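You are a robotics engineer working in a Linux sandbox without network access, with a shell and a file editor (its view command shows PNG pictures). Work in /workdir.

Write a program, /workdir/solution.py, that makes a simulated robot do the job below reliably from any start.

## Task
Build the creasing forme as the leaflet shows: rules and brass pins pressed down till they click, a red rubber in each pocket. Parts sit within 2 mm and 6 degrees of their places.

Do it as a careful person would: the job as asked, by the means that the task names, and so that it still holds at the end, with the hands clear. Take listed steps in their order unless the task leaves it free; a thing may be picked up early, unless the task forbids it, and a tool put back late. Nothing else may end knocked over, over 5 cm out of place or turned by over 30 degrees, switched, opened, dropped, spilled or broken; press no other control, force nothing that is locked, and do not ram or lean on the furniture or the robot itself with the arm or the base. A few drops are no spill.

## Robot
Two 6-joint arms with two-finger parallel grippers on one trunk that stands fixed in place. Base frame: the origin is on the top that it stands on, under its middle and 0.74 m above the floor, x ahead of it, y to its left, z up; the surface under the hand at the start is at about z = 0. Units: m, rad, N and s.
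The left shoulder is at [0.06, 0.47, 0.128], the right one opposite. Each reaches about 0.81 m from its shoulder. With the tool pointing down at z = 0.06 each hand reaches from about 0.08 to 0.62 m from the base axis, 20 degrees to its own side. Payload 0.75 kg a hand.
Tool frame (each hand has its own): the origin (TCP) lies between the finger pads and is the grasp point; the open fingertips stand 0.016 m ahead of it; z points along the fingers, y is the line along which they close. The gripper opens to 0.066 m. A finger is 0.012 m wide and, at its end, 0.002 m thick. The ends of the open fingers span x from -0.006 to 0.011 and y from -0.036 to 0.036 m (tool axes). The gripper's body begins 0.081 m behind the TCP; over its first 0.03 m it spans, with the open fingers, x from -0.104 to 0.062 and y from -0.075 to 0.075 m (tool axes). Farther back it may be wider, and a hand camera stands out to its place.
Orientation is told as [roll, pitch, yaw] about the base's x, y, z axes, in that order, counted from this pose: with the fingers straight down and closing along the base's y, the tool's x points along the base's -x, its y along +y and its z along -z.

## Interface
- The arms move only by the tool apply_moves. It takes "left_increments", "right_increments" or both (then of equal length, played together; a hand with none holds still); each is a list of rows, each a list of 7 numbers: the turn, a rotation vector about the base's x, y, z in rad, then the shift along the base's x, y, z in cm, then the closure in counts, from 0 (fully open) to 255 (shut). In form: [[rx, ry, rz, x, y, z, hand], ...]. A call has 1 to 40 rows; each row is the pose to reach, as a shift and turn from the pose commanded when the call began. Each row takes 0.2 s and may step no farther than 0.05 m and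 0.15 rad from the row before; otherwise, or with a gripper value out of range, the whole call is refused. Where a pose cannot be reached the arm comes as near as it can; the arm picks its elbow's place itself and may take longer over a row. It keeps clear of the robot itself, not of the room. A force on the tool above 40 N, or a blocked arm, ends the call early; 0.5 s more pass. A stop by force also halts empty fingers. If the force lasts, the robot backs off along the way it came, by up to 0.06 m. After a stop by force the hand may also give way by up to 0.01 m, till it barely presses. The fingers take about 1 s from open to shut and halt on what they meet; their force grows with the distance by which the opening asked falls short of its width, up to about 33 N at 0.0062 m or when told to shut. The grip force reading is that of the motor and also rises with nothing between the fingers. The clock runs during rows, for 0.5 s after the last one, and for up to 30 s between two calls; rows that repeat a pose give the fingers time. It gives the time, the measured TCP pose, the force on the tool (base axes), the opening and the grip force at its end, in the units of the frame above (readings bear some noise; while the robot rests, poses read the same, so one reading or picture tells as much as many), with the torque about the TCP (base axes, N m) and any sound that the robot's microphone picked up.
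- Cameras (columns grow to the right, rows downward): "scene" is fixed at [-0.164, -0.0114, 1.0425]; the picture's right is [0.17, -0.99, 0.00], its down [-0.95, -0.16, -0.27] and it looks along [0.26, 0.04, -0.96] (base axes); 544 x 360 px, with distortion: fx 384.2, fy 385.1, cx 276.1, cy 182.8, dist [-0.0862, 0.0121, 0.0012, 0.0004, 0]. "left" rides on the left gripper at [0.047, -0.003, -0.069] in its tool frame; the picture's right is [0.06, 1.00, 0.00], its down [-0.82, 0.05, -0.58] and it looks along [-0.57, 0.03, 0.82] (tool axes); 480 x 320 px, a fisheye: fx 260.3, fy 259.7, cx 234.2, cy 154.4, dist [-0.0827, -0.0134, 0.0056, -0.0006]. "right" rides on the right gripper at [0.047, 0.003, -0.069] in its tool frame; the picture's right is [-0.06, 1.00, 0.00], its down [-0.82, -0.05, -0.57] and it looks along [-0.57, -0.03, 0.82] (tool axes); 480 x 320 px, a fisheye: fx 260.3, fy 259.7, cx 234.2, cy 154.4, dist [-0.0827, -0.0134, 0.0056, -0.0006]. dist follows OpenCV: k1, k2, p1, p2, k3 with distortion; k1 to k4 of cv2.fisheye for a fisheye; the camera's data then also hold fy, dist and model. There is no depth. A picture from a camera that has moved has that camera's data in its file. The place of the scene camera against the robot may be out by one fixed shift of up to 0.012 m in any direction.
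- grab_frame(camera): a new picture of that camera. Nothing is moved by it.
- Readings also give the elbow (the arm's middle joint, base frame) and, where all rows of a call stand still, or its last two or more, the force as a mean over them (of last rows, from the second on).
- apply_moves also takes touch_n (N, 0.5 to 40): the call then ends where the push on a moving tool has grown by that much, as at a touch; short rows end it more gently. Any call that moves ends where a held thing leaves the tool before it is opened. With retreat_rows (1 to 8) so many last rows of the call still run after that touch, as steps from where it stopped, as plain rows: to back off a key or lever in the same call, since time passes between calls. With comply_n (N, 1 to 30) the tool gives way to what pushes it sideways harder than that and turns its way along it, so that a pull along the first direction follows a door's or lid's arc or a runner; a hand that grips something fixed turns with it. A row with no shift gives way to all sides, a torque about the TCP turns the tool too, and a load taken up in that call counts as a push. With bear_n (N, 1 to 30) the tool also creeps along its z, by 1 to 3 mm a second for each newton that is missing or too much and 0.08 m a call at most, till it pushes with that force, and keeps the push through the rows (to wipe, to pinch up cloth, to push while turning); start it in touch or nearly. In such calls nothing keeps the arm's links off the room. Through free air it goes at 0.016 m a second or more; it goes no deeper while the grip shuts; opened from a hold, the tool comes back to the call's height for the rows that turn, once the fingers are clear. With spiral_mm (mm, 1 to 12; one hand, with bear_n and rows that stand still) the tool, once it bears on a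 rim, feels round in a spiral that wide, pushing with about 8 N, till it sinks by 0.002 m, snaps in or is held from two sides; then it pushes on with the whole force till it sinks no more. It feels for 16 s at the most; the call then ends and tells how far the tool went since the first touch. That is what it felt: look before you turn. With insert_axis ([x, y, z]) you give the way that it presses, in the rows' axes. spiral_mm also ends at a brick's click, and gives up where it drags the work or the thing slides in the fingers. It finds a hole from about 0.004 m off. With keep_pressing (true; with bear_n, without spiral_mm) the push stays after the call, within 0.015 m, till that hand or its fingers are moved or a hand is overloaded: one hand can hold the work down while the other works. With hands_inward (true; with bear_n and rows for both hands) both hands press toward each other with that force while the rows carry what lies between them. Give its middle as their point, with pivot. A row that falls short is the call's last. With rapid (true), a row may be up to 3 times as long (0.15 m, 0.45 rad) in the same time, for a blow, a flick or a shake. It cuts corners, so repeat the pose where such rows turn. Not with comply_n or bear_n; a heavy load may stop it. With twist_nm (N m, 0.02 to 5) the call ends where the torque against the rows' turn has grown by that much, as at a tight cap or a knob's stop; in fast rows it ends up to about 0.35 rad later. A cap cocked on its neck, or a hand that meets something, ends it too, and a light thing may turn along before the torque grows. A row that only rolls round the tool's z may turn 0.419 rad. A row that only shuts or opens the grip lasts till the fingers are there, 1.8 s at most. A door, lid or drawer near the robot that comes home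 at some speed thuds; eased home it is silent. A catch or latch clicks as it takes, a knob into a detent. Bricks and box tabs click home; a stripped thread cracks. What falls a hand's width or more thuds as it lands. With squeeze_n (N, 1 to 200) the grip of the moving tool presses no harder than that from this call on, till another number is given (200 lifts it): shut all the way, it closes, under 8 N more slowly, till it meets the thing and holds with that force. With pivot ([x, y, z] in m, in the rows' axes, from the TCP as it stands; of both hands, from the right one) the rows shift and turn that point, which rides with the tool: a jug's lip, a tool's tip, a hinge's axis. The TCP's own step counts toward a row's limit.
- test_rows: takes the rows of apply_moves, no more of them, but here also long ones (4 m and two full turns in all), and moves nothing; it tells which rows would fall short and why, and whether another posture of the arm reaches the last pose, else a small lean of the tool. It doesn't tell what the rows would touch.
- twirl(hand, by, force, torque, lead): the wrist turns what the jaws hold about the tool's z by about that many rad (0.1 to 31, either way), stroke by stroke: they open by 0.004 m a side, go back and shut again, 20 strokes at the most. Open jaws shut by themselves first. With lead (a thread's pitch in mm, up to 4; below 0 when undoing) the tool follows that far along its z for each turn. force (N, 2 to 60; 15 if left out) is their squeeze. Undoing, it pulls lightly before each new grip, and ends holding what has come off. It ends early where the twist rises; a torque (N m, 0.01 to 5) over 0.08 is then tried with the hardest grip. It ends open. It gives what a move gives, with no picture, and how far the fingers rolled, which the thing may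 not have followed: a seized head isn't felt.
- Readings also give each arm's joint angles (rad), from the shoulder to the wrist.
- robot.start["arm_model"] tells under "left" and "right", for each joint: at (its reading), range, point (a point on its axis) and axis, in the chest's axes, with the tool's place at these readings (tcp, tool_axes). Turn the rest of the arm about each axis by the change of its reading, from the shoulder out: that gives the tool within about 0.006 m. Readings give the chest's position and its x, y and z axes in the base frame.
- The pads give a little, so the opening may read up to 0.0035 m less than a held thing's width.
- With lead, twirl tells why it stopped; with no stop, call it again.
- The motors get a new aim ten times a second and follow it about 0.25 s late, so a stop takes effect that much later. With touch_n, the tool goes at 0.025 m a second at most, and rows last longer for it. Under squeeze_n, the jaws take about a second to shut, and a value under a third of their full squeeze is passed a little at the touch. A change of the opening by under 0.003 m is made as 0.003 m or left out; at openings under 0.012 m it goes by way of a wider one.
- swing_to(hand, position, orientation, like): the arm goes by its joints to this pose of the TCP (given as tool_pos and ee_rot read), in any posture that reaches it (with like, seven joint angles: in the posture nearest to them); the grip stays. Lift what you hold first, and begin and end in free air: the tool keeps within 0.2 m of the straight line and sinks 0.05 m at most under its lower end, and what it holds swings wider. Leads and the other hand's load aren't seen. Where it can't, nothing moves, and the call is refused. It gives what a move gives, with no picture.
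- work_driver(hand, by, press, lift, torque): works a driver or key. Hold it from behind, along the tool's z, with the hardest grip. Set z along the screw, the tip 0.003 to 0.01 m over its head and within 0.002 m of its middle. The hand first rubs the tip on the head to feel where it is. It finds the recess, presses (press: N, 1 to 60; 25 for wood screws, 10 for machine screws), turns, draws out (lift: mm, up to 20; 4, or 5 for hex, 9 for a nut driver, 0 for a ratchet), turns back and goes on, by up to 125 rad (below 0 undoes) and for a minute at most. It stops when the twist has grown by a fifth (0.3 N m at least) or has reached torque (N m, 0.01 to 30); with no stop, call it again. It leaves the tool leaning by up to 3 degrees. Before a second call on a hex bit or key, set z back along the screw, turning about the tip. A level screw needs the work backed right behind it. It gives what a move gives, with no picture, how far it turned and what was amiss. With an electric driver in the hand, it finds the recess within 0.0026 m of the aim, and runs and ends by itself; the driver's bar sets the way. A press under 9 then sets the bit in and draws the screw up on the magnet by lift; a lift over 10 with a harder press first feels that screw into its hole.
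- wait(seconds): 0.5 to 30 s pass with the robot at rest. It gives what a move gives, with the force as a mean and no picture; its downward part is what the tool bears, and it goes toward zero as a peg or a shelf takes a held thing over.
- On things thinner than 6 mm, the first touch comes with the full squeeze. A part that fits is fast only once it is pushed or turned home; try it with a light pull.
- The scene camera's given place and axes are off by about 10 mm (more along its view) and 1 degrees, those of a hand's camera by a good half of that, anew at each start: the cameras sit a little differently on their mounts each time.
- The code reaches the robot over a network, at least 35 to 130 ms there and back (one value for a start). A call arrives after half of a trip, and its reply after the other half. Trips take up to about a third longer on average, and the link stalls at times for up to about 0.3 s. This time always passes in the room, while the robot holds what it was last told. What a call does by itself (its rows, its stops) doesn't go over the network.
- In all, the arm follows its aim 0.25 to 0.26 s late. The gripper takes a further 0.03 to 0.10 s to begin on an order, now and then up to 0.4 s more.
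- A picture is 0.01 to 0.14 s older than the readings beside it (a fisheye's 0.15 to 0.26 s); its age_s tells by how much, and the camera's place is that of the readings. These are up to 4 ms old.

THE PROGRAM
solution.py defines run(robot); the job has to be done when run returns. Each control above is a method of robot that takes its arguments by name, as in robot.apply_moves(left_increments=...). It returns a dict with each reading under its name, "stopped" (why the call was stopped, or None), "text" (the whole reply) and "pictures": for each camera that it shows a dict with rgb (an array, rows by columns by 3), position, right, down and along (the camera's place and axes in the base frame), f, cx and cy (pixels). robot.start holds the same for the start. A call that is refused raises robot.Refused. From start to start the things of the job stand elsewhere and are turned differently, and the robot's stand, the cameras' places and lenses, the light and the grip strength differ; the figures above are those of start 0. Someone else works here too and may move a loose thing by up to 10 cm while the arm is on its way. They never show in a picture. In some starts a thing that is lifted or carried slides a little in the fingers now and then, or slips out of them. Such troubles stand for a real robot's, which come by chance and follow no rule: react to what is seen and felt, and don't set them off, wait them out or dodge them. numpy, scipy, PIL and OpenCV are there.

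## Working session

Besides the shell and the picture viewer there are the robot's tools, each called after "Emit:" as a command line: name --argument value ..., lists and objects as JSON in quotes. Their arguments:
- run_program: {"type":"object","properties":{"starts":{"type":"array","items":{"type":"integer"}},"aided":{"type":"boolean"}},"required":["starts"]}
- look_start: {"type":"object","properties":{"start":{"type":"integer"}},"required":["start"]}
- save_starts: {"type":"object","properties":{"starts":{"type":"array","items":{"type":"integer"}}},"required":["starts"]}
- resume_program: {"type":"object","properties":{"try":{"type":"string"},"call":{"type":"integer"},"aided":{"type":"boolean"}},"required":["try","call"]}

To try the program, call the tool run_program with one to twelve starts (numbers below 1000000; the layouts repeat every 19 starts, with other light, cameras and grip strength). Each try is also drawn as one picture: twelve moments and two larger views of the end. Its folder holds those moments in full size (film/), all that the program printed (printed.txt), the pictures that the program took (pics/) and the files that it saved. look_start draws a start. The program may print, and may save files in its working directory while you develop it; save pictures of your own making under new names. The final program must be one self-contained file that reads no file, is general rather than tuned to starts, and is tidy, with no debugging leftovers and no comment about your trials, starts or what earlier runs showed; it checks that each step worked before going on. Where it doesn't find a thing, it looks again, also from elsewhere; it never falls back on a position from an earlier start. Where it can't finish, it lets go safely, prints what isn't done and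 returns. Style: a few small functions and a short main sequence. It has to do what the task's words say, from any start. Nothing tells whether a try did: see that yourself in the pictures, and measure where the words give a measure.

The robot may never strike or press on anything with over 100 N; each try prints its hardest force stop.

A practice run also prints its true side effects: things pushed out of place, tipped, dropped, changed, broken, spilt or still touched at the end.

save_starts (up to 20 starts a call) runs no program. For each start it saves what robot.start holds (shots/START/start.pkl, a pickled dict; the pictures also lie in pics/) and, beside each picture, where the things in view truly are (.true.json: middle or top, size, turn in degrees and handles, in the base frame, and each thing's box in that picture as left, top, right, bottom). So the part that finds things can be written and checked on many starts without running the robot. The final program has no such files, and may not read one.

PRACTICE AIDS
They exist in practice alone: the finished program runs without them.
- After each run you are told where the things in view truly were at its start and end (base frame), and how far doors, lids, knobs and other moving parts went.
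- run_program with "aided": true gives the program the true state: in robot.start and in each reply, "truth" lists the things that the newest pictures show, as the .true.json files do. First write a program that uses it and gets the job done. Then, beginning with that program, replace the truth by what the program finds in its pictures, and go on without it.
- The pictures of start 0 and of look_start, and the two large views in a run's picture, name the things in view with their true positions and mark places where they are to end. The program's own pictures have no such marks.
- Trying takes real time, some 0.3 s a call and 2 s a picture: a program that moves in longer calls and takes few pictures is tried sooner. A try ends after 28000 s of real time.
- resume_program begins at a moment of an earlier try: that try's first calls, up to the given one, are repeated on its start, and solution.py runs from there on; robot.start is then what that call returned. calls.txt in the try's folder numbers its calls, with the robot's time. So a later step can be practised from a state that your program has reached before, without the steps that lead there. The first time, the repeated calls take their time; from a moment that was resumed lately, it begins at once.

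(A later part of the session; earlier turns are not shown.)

```bash
cd /workdir; cat src/40_find.py src/50_work.py src/60_main.py
```

```text
# ---------------------------------------------------------------- finding things

CELL = 3 * MM
GRID = np.stack(np.meshgrid(np.arange(-0.15, 0.75, CELL), np.arange(-0.6, 0.6, CELL), 0), -1)[:, :, 0]
WIDE, NEAR = (16, 12, 8, 5, 3, 2), (8, 5, 3, 2)


def colours(pic):
    r, g, b = np.moveaxis(cv2.GaussianBlur(pic.rgb, (0, 0), 0.7).astype(np.float32) + 4, -1, 0)
    wood = (r > 1.06 * g) & (r < 1.6 * g) & (r > 1.25 * b) & (r > 70) & (b > 0.3 * r)
    green = (g > 1.06 * r) & (g > 1.04 * b)
    red = (r > 1.7 * g) & (r > 1.7 * b) & (r > 50)
    return [(mask & (pic.free > 0)).astype(np.float32) for mask in (wood, green, red)]


def spot_boards(pic, size, avoid=()):
    """Rough poses, best first, of wooden rectangles of this size on the green top."""
    pixels = pic.pixels(apply(inv(pic.pose) @ at(z=BOARD_TOP), GRID))
    wood, green = (pic.sample(mask, pixels) for mask in colours(pic)[:2])
    half = int(np.hypot(*size) / 2 / CELL) + 8
    u, v = np.meshgrid(*[np.arange(-half, half + 1) * CELL] * 2)
    yaws, scores = np.arange(0, 90 if size[0] == size[1] else 180, 3) * DEG, []
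    for a in yaws:
        out = np.maximum(abs(u * np.cos(a) + v * np.sin(a)) - size[0] / 2, abs(v * np.cos(a) - u * np.sin(a)) - size[1] / 2)
        body, rim, ring = (m / m.sum() for m in (out < 0, (out < 0) & (out > -15 * MM), (out > 3 * MM) & (out < 20 * MM)))
        scores.append(cv2.filter2D(wood, -1, (body + rim) / 2 - ring, borderType=cv2.BORDER_CONSTANT)
                      - cv2.filter2D(green, -1, (body + rim) / 2, borderType=cv2.BORDER_CONSTANT))
    scores, found = np.array(scores), []
    for board in avoid:
        inside = abs(apply(inv(board.place_for(None)), GRID)[..., :2]) < board.size / 2 + 40 * MM
        scores[:, inside.all(-1)] = -1
    while len(found) < 3 and scores.max() > 0.25:
        a, i, j = np.unravel_index(scores.argmax(), scores.shape)
        found.append(at(*GRID[i, j, :2], BOARD_TOP, yaws[a]))
        scores[:, np.linalg.norm(GRID - GRID[i, j], axis=-1) < 0.12] = -1
    return found


def spot_rubbers(pic):
    """Rough poses of red things of a rubber's size that stand on the green top."""
    _, green, red = colours(pic)
    count, labels, stats, centres = cv2.connectedComponentsWithStats(np.uint8(red))
    found = []
    for k in range(1, count):
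        point = pic.ground(centres[k], RUBBER.size[2] / 2)
        area = stats[k, cv2.CC_STAT_AREA] * (np.linalg.norm(point - pic.pose[:3, 3]) / pic.focal[0]) ** 2
        ring = circle(at(*point[:2]), 35 * MM)[:, 0]
        if 200 < area / MM ** 2 < 1300 and pic.sample(green, pic.pixels(apply(inv(pic.pose), ring))).mean() > 0.3:
            found.append(at(*point[:2], RUBBER.size[2]))
    return found


def filled(pic, T, seat):
    """How much of a seat's part shows, by its colour, where its top belongs; None if that is out of view."""
    length, width, _ = seat.kind.size
    probes = np.array([[[x, y, 0] for y in (-1 * MM, 0, 1 * MM, -width - 5 * MM, width + 5 * MM)] for x in np.linspace(-0.4, 0.4, 9) * length])
    pixels = pic.pixels(apply(T @ seat.top, probes))
    r, g, b = (pic.sample(channel, pixels) + 4 for channel in np.moveaxis(np.float32(pic.rgb), -1, 0))
    tint = (r - b) / (r + b)
    if seat.kind is RUBBER:
        match = r[:, 1] > 1.6 * g[:, 1]
    elif seat.kind is PIN:
        match = (tint[:, :3].max(1) > tint[:, 3:].min(1) + 0.12) & (r[:, 1] > 0.3 * r[:, 3:].max(1))
    else:
        match = (tint[:, :3].min(1) < 0.6 * tint[:, 3:].max(1)) & (r[:, :3].min(1) > 0.3 * r[:, 3:].min(1))
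    in_view = pic.sample(pic.free, pixels[:, 1]) > 0
    return match[in_view].mean() if in_view.sum() > 2 else None


def agreement(pic, T, board):
    """How well the picture bears out which seats of a board are full."""
    shown = [(filled(pic, T, seat), seat.full) for seat in board.seats]
    return np.mean([0.5] + [share if full else 1 - share for share, full in shown if share is not None])


def most_hits(fits):
    return max(fits, key=lambda fit: fit.hits.sum())


def nearby(T, step):
    return [at(x * step, y * step) @ T for x, y in ((0, 0), (1, 1), (1, -1), (-1, 1), (-1, -1))]


def viewpoint(arm, point, distance, turn=0.0, slant=22 * DEG):
    """A reachable tool pose from which the camera sees the point at this slant to the fingers' direction."""
    back = at(*distance * np.array([np.sin(slant), 0, -np.cos(slant)]) - arm.camera[:3, 3])
    views = {lean: at(*point, arm.heading(point)) @ pose((0, -lean * DEG, 0)) @ at(yaw=turn) @ DOWN @ back for lean in range(-45, 41, 5)}
    for lean in sorted(views, key=lambda lean: abs(lean + 10) + 5 * arm.crowding(views[lean]) / MM):
        joints = arm.solve(views[lean])
        if joints is not None and joints[2] > STRETCHED:
            return views[lean]
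    raise Trouble('no view of a thing is within reach')


def nearest_arm(arms, T):
    return min(arms, key=lambda arm: np.linalg.norm(arm.shoulder - T[:3, 3]))


def look_around(arms):
    """Pictures of the top: the scene camera's, then the hands' from several places."""
    for arm in arms:
        arm.park()
    yield Picture(arms[0].robot.grab_frame(camera='scene')['pictures']['scene'])
    for spots in (((75, 0.28), (35, 0.3)), ((60, 0.5), (25, 0.52), (-5, 0.45), (0, 0.22))):
        for arm in arms:
            arm.open_to(FULL_OPENING)
            for bearing, reach in spots:
                turned = at(*arm.shoulder[:2], 0, -np.sign(arm.shoulder[1]) * bearing * DEG)
                arm.travel(viewpoint(arm, apply(turned, [reach, 0, 0]), 0.32))
                yield arm.look()


def search(arms, name, spot, confirm):
    """Looks around until a closer look confirms something spotted."""
    for pic in look_around(arms):
        for rough in spot(pic):
            try:
                return confirm(nearest_arm(arms, rough), rough)
            except Trouble as trouble:
                say('   not', name, trouble)
    raise Trouble(f'the {name} was not found')


def survey(arm, boards, rough):
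    """Looks at a place from above; gives which of the boards lies there, having found its pose."""
    arm.open_to(FULL_OPENING)
    arm.travel(viewpoint(arm, rough[:3, 3], 0.27, slant=26 * DEG))
    pic, size = arm.look(), boards[0].size
    spots = [T for T in spot_boards(pic, size) if np.linalg.norm(gap(T, rough)[3:]) < 0.15]
    turns = np.arange(0, 360, 90 if size[0] == size[1] else 180) * DEG
    guesses = [inv(pic.pose) @ T @ at(yaw=turn) for spot in spots[:1] + [rough] for T in nearby(spot, 9 * MM) for turn in turns]
    fits = [(board, board.fit(pic, guess, doubt_of(4, 30), WIDE)) for board in boards for guess in guesses]
    board, fit = max(fits, key=lambda pair: pair[1].hits.sum() * agreement(pic, pair[1].pose, pair[0]))
    say('survey', board.name, fit.hits.sum(), '%.2f %.2f' % (fit.share, agreement(pic, fit.pose, board)), [max(int(f.hits.sum() * agreement(pic, f.pose, b)) for b, f in fits if b is c) for c in boards], show(gap(at(), pic.pose @ fit.pose)))
    if fit.share < 0.45 or agreement(pic, fit.pose, board) < 0.6:
        raise Trouble(f'the {board.name} is not where it seemed to be')
    board.pose[arm] = pic.pose @ fit.pose
    return board


def survey_rubber(arm, rough):
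    arm.open_to(40 * MM)
    arm.travel(viewpoint(arm, rough[:3, 3], 0.21))
    pic, rubber = arm.look(), LooseRubber()
    for spot in sorted(spot_rubbers(pic), key=lambda T: np.linalg.norm(gap(T, rough)[3:])):
        fit = most_hits(rubber.fit(pic, inv(pic.pose) @ spot @ at(yaw=yaw), doubt_of(3, 6), NEAR) for yaw in np.arange(0, 180, 20) * DEG)
        say('rubber', fit.hits.sum(), round(fit.share, 2), show(gap(at(), pic.pose @ fit.pose)))
        if fit.share > 0.55:
            rubber.pose[arm] = pic.pose @ fit.pose
            return rubber
    raise Trouble('no rubber is where one seemed to be')


def sight(arm, board, wide=False):
    """Brings the arm's idea of a board's pose up to date from one picture."""
    pic, guess = arm.look(), board.place_for(arm)
    free = pic.free.copy()
    if arm.load:
        pic.hide(cv2.convexHull(np.float32(pic.pixels(apply(inv(arm.camera) @ arm.held, arm.load.corners)))), 2)
    fit = board.fit(pic, inv(pic.pose) @ guess, doubt_of(1, 3), NEAR)
    if wide and fit.share < 0.8:
        other = most_hits(board.fit(pic, inv(pic.pose) @ T, doubt_of(2, 15), WIDE) for T in nearby(guess, 8 * MM))
        fit = other if other.hits.sum() > 1.15 * fit.hits.sum() else fit
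    note(what='sight', pic=pic.pose, fit=fit, board=board.name, camera=arm.camera, full=[s.full for s in board.seats], held=arm.held, load=arm.load and arm.load.name)
    say('      sight', board.name, fit.hits.sum(), '%.2f' % fit.share, show(gap(arm.tool, guess @ inv(fit.pose) @ inv(arm.camera))))
    if fit.share < 0.45:
        raise Trouble(f'the {board.name} was not seen')
    board.pose[arm], pic.free = pic.pose @ fit.pose, free
    return pic


def calibrate(arm, forme, rough):
    """Finds the camera's place on the gripper from the fingers, and the joints' offsets from views of the forme."""
    survey(arm, [forme], rough)
    views = [(arm.joints, inv(arm.tool @ arm.camera) @ forme.pose[arm])]
    arm.open_to(40 * MM)
    for turn, distance, shift in ((0, 0.17, 0.03), (-50, 0.2, 0.06), (50, 0.2, 0.06), (0, 0.2, 0.12)):
        middle = forme.pose[arm][:3, 3]
        arm.go(viewpoint(arm, middle + shift * unit(arm.shoulder - middle) * [1, 1, 0], distance, turn * DEG, 10 * DEG))
        if len(views) == 1:
            pic, model = arm.look(masked=False), finger_model(arm.opening)
            guesses = [at(x * MM, y * MM, z * MM) @ inv(arm.camera) for x, y in product(range(-10, 11, 5), repeat=2) for z in (-7, 0, 7)]
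            fit = most_hits(fit_pose(pic, pic.light, T, model, doubt_of(0.6, 8), WIDE) for T in guesses)
            say('fingers', fit.hits.sum(), fit.share, show(gap(arm.camera, inv(fit.pose))))
            if fit.share < 0.78:
                raise Trouble('the fingers were not seen')
            arm.camera = inv(fit.pose)
            forme.pose[arm] = arm.forward(views[0][0]) @ arm.camera @ views[0][1]
        sight(arm, forme, wide=True)
        views.append((arm.joints, inv(arm.tool @ arm.camera) @ forme.pose[arm]))

    def misses(v):
        level = at(v[6], v[7], BOARD_TOP, v[8])
        errors = [gap(arm.forward(q + v[:6]), level @ inv(T) @ inv(arm.camera)) for q, T in views]
        return np.r_[(errors / doubt_of(0.2, 1)).ravel(), v[:6] / (3 * DEG), (v[6:8] - rough[:2, 3]) / 0.02]

    start = forme.pose[arm]
    best = least_squares(misses, np.r_[np.zeros(6), start[:2, 3], yaw_of(start)], loss='soft_l1').x
    say('offsets', np.degrees(best[:6]), best[6:8] * 1000, np.degrees(best[8]), abs(misses(best)[:-8].reshape(-1, 6)).max(0))
    arm.offsets, forme.pose[arm] = best[:6], at(best[6], best[7], BOARD_TOP, best[8])


# ---------------------------------------------------------------- choosing arm and grip

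HOVER = 45 * MM
Move = namedtuple('Move', 'cost arm grip source seat turn target target_turn')


def tips_at(depth, lean, yaw=0.0):
    """The tool's pose in a part's frame, its lowest fingertip corner that far below the part's top."""
    return at(z=5.5 * MM * abs(np.sin(lean)) - depth, yaw=yaw) @ pose((0, -lean, 0)) @ DOWN @ at(z=-FINGERTIP)


def strain(arm, forme, T):
    """How awkward it is to work at a tool pose: near the end of the reach, near the robot or the leaflet, or tried in vain."""
    joints = arm.solve(at(z=HOVER) @ T)
    if joints is None or joints[2] < STRETCHED or arm.solve(T, joints) is None:
        return np.inf
    hand = apply(inv(forme.place_for(arm)) @ T, HAND)
    leaflet = max(0, (hand[:, 1] - 0.5 * hand[:, 2] - 0.13 - np.maximum(abs(hand[:, 0]) - 0.2, 0)).max())
    failures = sum((abs(gap(T, other)) < doubt_of(7, 15)).all() for other in arm.failed_at)
    return (8 * max(0, 1.05 - joints[2]) + (joints[5] / 2.4) ** 6 + 2 * joints[3] ** 2
            + leaflet / (10 * MM) + arm.crowding(T) / (4 * MM) + 3 * failures)


def best_turn(arm, forme, board, seat, grip):
    """The cost and the turn of the easiest way round to hold a part in its seat."""
    top = board.place_for(arm) @ seat.top
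    turns = arm.heading(top[:3, 3]) - yaw_of(top) + np.array([0, -40, 40, -80, 80]) * DEG if seat.kind is PIN else (0, np.pi)
    return min((strain(arm, forme, top @ at(yaw=turn) @ grip) + 0.01 * k, turn) for k, turn in enumerate(turns))


def best_move(arms, forme, source, seats, target):
    """The easiest way for one arm to bring a part from one of these seats to a seat of the forme."""
    best = Move(np.inf, *[None] * 7)
    for lean in (0, 10, -10, 20, -20, 28, -28, 35, -35):
        for arm, across in product(arms, (0, 90) if target.kind is RUBBER else (0,)):
            grip, extra = tips_at(target.kind.grip_depth, lean * DEG, across * DEG), abs(lean) / 10 + across / 60
            cost, target_turn = best_turn(arm, forme, forme, target, grip) if extra < best.cost else (np.inf, 0)
            for seat in seats if cost + extra < best.cost else ():
                more, turn = best_turn(arm, forme, source, seat, grip)
                if cost + extra + more < best.cost:
                    best = Move(cost + extra + more, arm, grip, source, seat, turn, target, target_turn)
    return best


def plan(arms, forme, source, kind):
    """The moves for the hardest empty seat: one, or two by way of another empty seat."""
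    seats = [seat for seat in source.seats if seat.kind is kind and seat.full]
    direct = {target: best_move(arms, forme, source, seats, target) for target in forme.empty(kind)}
    target = max(direct, key=lambda target: direct[target].cost)
    routes = [[direct[target]]]
    if direct[target].cost > 6:
        routes += [[first, best_move(arms, forme, forme, [stop], target)] for stop, first in direct.items() if stop is not target]
    route = min(routes, key=lambda route: sum(move.cost + 1 for move in route))
    if any(move.arm is None for move in route):
        raise Trouble(f'a {kind.name} cannot be brought to its place')
    return route


# ---------------------------------------------------------------- handling a part

def width_in(grip, kind):
    return abs(grip[:3, 1]) @ kind.size


def approach(arm, board, where, heights):
    """Steps down to a tool pose given in the board's frame, correcting by sight, till it is there."""
    for count, height in enumerate(heights + heights[-1:] * 2, 1):
        arm.go(board.pose[arm] @ at(z=height * MM) @ where)
        sight(arm, board)
        miss = gap(at(z=height * MM) @ where, inv(board.pose[arm]) @ arm.tool)
        if count >= len(heights) and np.linalg.norm(miss[3:] * [1, 1, 0.7]) < 1.4 * MM:
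            break
    return miss


def holds(arm):
    width = width_in(inv(arm.held), arm.load)
    return max(width - 5 * MM, 0.6 * MM) < arm.opening < width + 1.5 * MM


def pick(arm, board, seat, turn, grip):
    top, kind = seat.top @ at(yaw=turn), seat.kind
    arm.open_to(width_in(grip, kind) + (7 if board.fixed else 14) * MM)
    arm.travel(board.place_for(arm) @ at(z=HOVER) @ top @ grip)
    sight(arm, board, wide=True)
    miss = approach(arm, board, top @ grip, (20, 7, 0))
    off = gap(inv(grip), inv(arm.tool) @ board.pose[arm] @ top)
    arm.open_to(0)
    arm.play([], squeeze_n=20 if kind is RUBBER else 200)
    arm.load, arm.held = kind, moved(inv(grip), off * [0, 1, 0, 1, 0, 1])
    say('  pick', kind.name, show(miss), 'opening', arm.opening)
    if not holds(arm):
        raise Trouble(f'the {kind.name} was not gripped')
    seat.full = False
    arm.rise(HOVER + 10 * MM)


def check_hold(arm, pic, tamped):
    """Finds from a picture how the part has slid in the fingers: up or down, or if it was just tamped, sideways."""
    kind, guess = arm.load, inv(arm.camera) @ arm.held
    if not holds(arm):
        raise Trouble(f'the {kind.name} is no longer held')
    spread = np.maximum((1 - abs(arm.held[1, :3])) * ((2, 2, 0) if tamped else (1, 1, 3) if kind in RULES else (0, 0, 3)), 0.02)
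    if kind in RULES:
        half = kind.size[0] / 2
        ends = np.vstack([edge([s * half, -0.8 * MM, 0], [s * half, 0.8 * MM, 0], [s, 0, 0], 0.2 * MM, 0) for s in (1, -1)])
        fit = fit_pose(pic, pic.warmth, guess, ends, doubt_of(0.01, spread), (10, 4, 2), guess)
    else:
        fit = fit_outline(pic, kind, guess, doubt_of((0.01, 8 if kind is PIN else 0.01, 0.01), spread), (10, 5, 3, 2), at(z=-5 * MM))
    note(what='hold', fit=fit, camera=arm.camera, held=arm.held, load=kind.name)
    say('  hold', fit.hits.sum(), show(gap(at(), inv(guess) @ fit.pose)), truth_near(arm))
    arm.held = arm.camera @ fit.pose


def wrench_at(T, point, force):
    return np.r_[np.cross(point - T[:3, 3], force), force]


def foot_of(arm, mouth):
    """The pose of the held part's underside, seen from a seat's mouth."""
    return inv(mouth) @ arm.tool @ arm.held @ at(z=-arm.load.size[2])


def tool_for(arm, foot):
    return foot @ at(z=arm.load.size[2]) @ inv(arm.held)


def tamp(arm, forme, beside):
    """Presses the held part flat on the board, which levels it in the fingers and shows how deep it sits in them."""
    approach(arm, forme, tool_for(arm, beside), (9,))
    spot = forme.pose[arm] @ beside
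    targets = [tool_for(arm, spot @ at(z=height * MM)) for height in (5, 2, 0, -1, -2)]
    arm.follow(targets, [wrench_at(T, spot[:3, 3], [0, 0, -force]) for T, force in zip(targets, (0, 1, 2, 3, 4))])
    sight(arm, forme)
    foot = gap(at(), foot_of(arm, forme.pose[arm] @ beside))
    say('  tamp', show(foot), truth_near(arm))
    height, swing = arm.load.size[2], abs(arm.held[1, :3])
    arm.held = arm.held @ at(z=-height) @ pose(-foot[:3] * swing, (0, 0, -foot[5])) @ at(z=height)


# A part goes in corner first: the corner is swept against the seat's side and then its end, and the part is set upright.
#                 shift (mm)         share of tilt   push (N)
#                 along across up    roll  pitch     along across up
ENTRY = np.array([[-2.5, -2.0, 2.0,  1.0,  1.0,      0.0,  0.0,  0.0],
                  [-2.5, -1.8, 0.0,  1.0,  1.0,      0.0,  0.0,  0.0],
                  [-2.5, -1.2, -1.3, 1.0,  1.0,      0.0,  0.0, -0.3],
                  [-2.5, -0.4, -1.7, 1.0,  1.0,      0.0,  0.4, -0.4],
                  [-2.5, 0.4, -2.0,  1.0,  1.0,      0.0,  1.0, -0.4],
                  [-2.5, 1.2, -2.3,  1.0,  1.0,      0.0,  1.6, -0.4],
                  [-2.0, 1.4, -2.6,  0.8,  1.0,      0.2,  1.8, -0.4],
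                  [-1.0, 0.8, -2.8,  0.5,  1.0,      0.8,  1.0, -0.4],
                  [0.5,  0.3, -3.0,  0.3,  1.0,      1.5,  0.3, -0.4],
                  [1.5,  0.0, -3.0,  0.1,  1.0,      2.2,  0.0, -0.4],
                  [1.5,  0.0, -3.2,  0.0,  0.8,      2.4,  0.0, -0.5],
                  [1.5,  0.0, -3.6,  0.0,  0.5,      2.2,  0.0, -1.0],
                  [1.0,  0.0, -4.2,  0.0,  0.2,      1.5,  0.0, -1.0],
                  [0.3,  0.0, -5.0,  0.0,  0.0,      0.6,  0.0, -1.5]])
BLOCK_ENTRY = np.array([[-2.0, -2.0, 2.0, 1.0, 1.0, 0.0, 0.0, 0.0],
                        [-2.0, -2.0, 0.0, 1.0, 1.0, 0.0, 0.0, 0.0],
                        [-1.8, -1.8, -1.4, 1.0, 1.0, 0.0, 0.0, -0.2],
                        [-1.2, -1.2, -2.2, 1.0, 1.0, 0.0, 0.0, -0.4],
                        [-0.3, -0.3, -2.6, 1.0, 1.0, 0.2, 0.2, -0.6],
                        [0.7, 0.7, -2.8, 1.0, 1.0, 0.4, 0.4, -0.7],
                        [0.7, 0.7, -2.8, 0.75, 0.75, 0.4, 0.4, -0.8],
                        [0.7, 0.7, -2.8, 0.5, 0.5, 0.4, 0.4, -0.9],
                        [0.5, 0.5, -2.8, 0.25, 0.25, 0.3, 0.3, -1.1],
                        [0.2, 0.2, -3.0, 0.0, 0.0, 0.1, 0.1, -1.5]])
TILT = {LONG: (7, 3), MEDIUM: (7, 4), SHORT: (7, 5), RUBBER: (14, 8), PIN: (15, 0)}


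def entries(arm, frame):
    """The ways within reach to lead the held part into the mouth at this pose, each as tool poses and wrenches."""
    kind, found = arm.load, []
    steps = ENTRY if kind in RULES else BLOCK_ENTRY
    spin = at(yaw=arm.heading(frame[:3, 3]) - yaw_of(frame)) if kind is PIN else at()
    frame = frame @ spin
    outward = np.where((frame[:3, 3] - arm.shoulder) @ frame[:3, :2] > 0, 1, -1)
    for way in ((0, 1), (0, -1)) if kind is PIN else ((1, 1), (1, -1), (-1, 1), (-1, -1)):
        signs = np.r_[outward * way, 1]
        corner, tilt = kind.size / 2 * signs * [1, 1, 0], np.r_[TILT[kind] * signs[1::-1] * [-1, 1], 0] * DEG
        poses = [tool_for(arm, frame @ pose(tilt * [*step[3:5], 0], corner + step[:3] * signs * MM) @ at(*-corner) @ inv(spin))
                 for step in steps]
        joints = arm.solve(at(z=12 * MM) @ poses[0], arm.want)
        if joints is not None and joints[2] > min(0.85, arm.want[2] - 0.1):
            found.append((poses, [wrench_at(T, apply(frame, corner * step[3:5].max()), frame[:3, :3] @ (step[5:] * signs))
                                  for T, step in zip(poses, steps)]))
    if not found:
        raise Trouble(f'the {kind.name} cannot be tilted at its seat')
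    return found


def enter(arm, forme, mouth, attempt):
    """Leads the held part into the mouth of its seat, by another corner at each attempt."""
    seen = forme.pose[arm]
    ways = entries(arm, seen @ mouth)
    poses, wrenches = ways[attempt % len(ways)]
    miss = approach(arm, forme, inv(seen) @ poses[0], (12, 6, 1.5))
    arm.follow([forme.pose[arm] @ inv(seen) @ T for T in poses], wrenches)
    sight(arm, forme)
    say('  enter', attempt, len(ways), 'q2 %.2f' % arm.joints[2], 'miss', show(miss)[3:], 'foot', show(gap(at(), foot_of(arm, forme.pose[arm] @ mouth))), truth_near(arm))


def push(arm, forme, mouth, home):
    """Pushes the held part down its seat in small steps, no harder than needed; tells whether it is well down."""
    kind, force, before = arm.load, 1.5, -np.inf
    depth = kind.size[2] - kind.proud
    while True:
        frame = forme.pose[arm] @ mouth
        sunk = -foot_of(arm, frame)[2, 3]
        down = sunk > 0.72 * depth
        force = 1.5 * force + 1 if sunk - before < 0.7 * MM else max(force, 5.5 * (down and kind is not RUBBER))
        limit = 4 if kind is RUBBER or sunk < 1.2 * MM else 18 if down else 12 if kind is PIN else 6
        say('      push %.1f' % force, show(gap(at(), foot_of(arm, frame))), arm.reply[arm.side + '_ft_force'], arm.heard, truth_near(arm))
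        if arm.clicked or force > limit or down and not home:
            break
        target, before = tool_for(arm, frame @ at(z=-min(sunk + max(1.5 * MM, sunk / 2), depth + 0.5 * MM))), sunk
        arm.want = arm.turned = arm.joints
        arm.follow([target], [wrench_at(target, frame[:3, 3], [0, 0, -force])])
        if sunk < 6 * MM and not down:
            sight(arm, forme)
    say('  pushed %.1f sunk %.1f' % (force, sunk * 1000), arm.heard, truth_near(arm))
    arm.follow([arm.tool], rest=0)
    return down or arm.clicked


def let_go(arm):
    arm.open_to(width_in(inv(arm.held), arm.load) + 7 * MM)
    arm.load = arm.held = None
    arm.play([])
    arm.rise(HOVER)


def place(arm, forme, seat, turn, home):
    """Puts the held part in a seat of the forme and, if it is to stay there, presses it down."""
    kind, mouth, arm.heard = seat.kind, seat.pose @ at(yaw=turn), ''
    aside = at(x=22 * MM) if kind is RUBBER else at(y=3 * MM * np.sign(mouth[:3, 3] @ mouth[:3, 1] + 1e-6))
    above = mouth @ (aside @ aside @ aside if kind in RULES else at()) @ at(z=22 * MM)
    arm.travel(forme.pose[arm] @ tool_for(arm, above @ at(z=13 * MM)))
    pic = sight(arm, forme, wide=True)
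    for attempt in range(8):
        tamped = kind is RUBBER or attempt > 0 and kind in RULES
        if tamped:
            if not attempt:
                check_hold(arm, pic, False)
            tamp(arm, forme, mouth @ aside)
            arm.rise(22 * MM)
        arm.go(forme.pose[arm] @ tool_for(arm, above))
        check_hold(arm, sight(arm, forme), tamped)
        enter(arm, forme, mouth, attempt)
        if push(arm, forme, mouth, home):
            break
        arm.rise(25 * MM)
    else:
        raise Trouble(f'the {kind.name} does not go in')
    seat.full = True
    let_go(arm)
    say('  placed', arm.heard, truth_near(arm, (forme.pose[arm] @ mouth)[:3, 3]))


def press_home(arm, forme, seat):
    """Presses a part down with the shut fingertips, across it if it is a rule, harder and harder till it clicks."""
    options = [(lean / 10 + 2 * np.cos(turn * DEG) ** 2 * (seat.kind in RULES), seat.top @ tips_at(0, lean * DEG, turn * DEG) @ at(x=5 * MM * (lean > 0) * -1))
               for lean in (0, 12, 24, 35) for turn in range(0, 360, 30)]
    where = min(options, key=lambda option: option[0] + strain(arm, forme, forme.pose[arm] @ option[1]))[1]
    arm.open_to(3 * MM)
    arm.travel(forme.pose[arm] @ at(z=35 * MM) @ where)
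    sight(arm, forme, wide=True)
    say('  home', show(approach(arm, forme, where, (12, 6))))
    target, top = forme.pose[arm] @ where, apply(forme.pose[arm], seat.top[:3, 3])
    arm.follow([at(z=height * MM) @ target for height in (3, 1)], rest=0)
    for force in (8, 14, 20, 26):
        if not arm.clicked:
            arm.follow([at(z=0.5 * MM) @ target, target], [wrench_at(target, top, [0, 0, -force * share]) for share in (0.7, 1)])
            say('  press', force, arm.heard, arm.reply[arm.side + '_ft_force'], truth_near(arm))
    arm.follow([target], rest=0)
    arm.rise(HOVER)


# ---------------------------------------------------------------- the job

def find_forme(arms, forme):
    def confirm(arm, rough):
        calibrate(arm, forme, rough)
        calibrate(arm.other, forme, rough)

    search(arms, forme.name, lambda pic: spot_boards(pic, forme.size), confirm)


def find_source(arms, forme, racks, kind):
    """The rack, or the loose rubber, that the next part of this kind comes from."""
    if kind is RUBBER:
        return search(arms, kind.name, spot_rubbers, survey_rubber)
    rack = next(rack for rack in racks if any(seat.kind is kind for seat in rack.seats))

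    def confirm(arm, rough):
        if survey(arm, racks, rough) is not rack:
            raise Trouble('that is the other rack')

    if not rack.pose:
        search(arms, rack.name, lambda pic: spot_boards(pic, rack.size, [board for board in [forme] + racks if board.pose]), confirm)
    return rack


def carry(forme, move, home):
    """Brings a part from one seat to another. After a mishap, the arm is left clear and what was tried is noted."""
    arm, kind = move.arm, move.seat.kind
    start = move.source.place_for(arm) @ move.seat.top @ at(yaw=move.turn) @ move.grip
    try:
        pick(arm, move.source, move.seat, move.turn, move.grip)
    except Trouble:
        arm.failed_at.append(start)
        if arm.load:
            let_go(arm)
        else:
            arm.rise(HOVER)
        if not move.source.fixed:
            move.source.pose.clear()
        raise
    try:
        place(arm, forme, move.target, move.target_turn, home)
    except Trouble:
        say('LOST?', arm.opening, truth_all(arm, kind))
        arm.rise(HOVER)
        if holds(arm):
            place(arm, forme, move.target, move.target_turn, home)
        else:
            arm.load = arm.held = None
            raise


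def fit_part(arms, forme, racks, kind):
    route = plan(arms, forme, find_source(arms, forme, racks, kind), kind)
    say(kind.name, [(m.arm.side, round(float(m.cost), 1), round(np.degrees(np.arccos(-m.grip[2, 2]))), m.target.pose[:2, 3] * 1000) for m in route], route[0].arm.reply.get('clock'))
    for move in route:
        carry(forme, move, move is route[-1])
    if kind is not RUBBER and not move.arm.clicked:
        press_home(move.arm, forme, move.target)
        say('  CLICKED' if move.arm.clicked else '  NOT CLICKED')


def run(robot):
    robot = spy(robot)
    if 'STATE' in globals():
        arms, forme, racks = restore(robot)[:3]
    else:
        arms = [Arm(robot, side) for side in ('left', 'right')]
        arms[0].other, arms[1].other = arms[::-1]
        forme, racks = make_boards()
        find_forme(arms, forme)
    for kind in RULES + [RUBBER, PIN]:
        mishaps = 0
        while forme.empty(kind) and mishaps < 4:
            checkpoint(arms, [forme] + racks)
            try:
                fit_part(arms, forme, racks, kind)
            except Trouble as trouble:
                say('TROUBLE', trouble)
                mishaps += 1
                if any(arm.load for arm in arms):
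                    return
    for arm in arms:
        arm.park()
    say('END', [seat.kind.name for seat in forme.seats if not seat.full], final_truth(arms))
```

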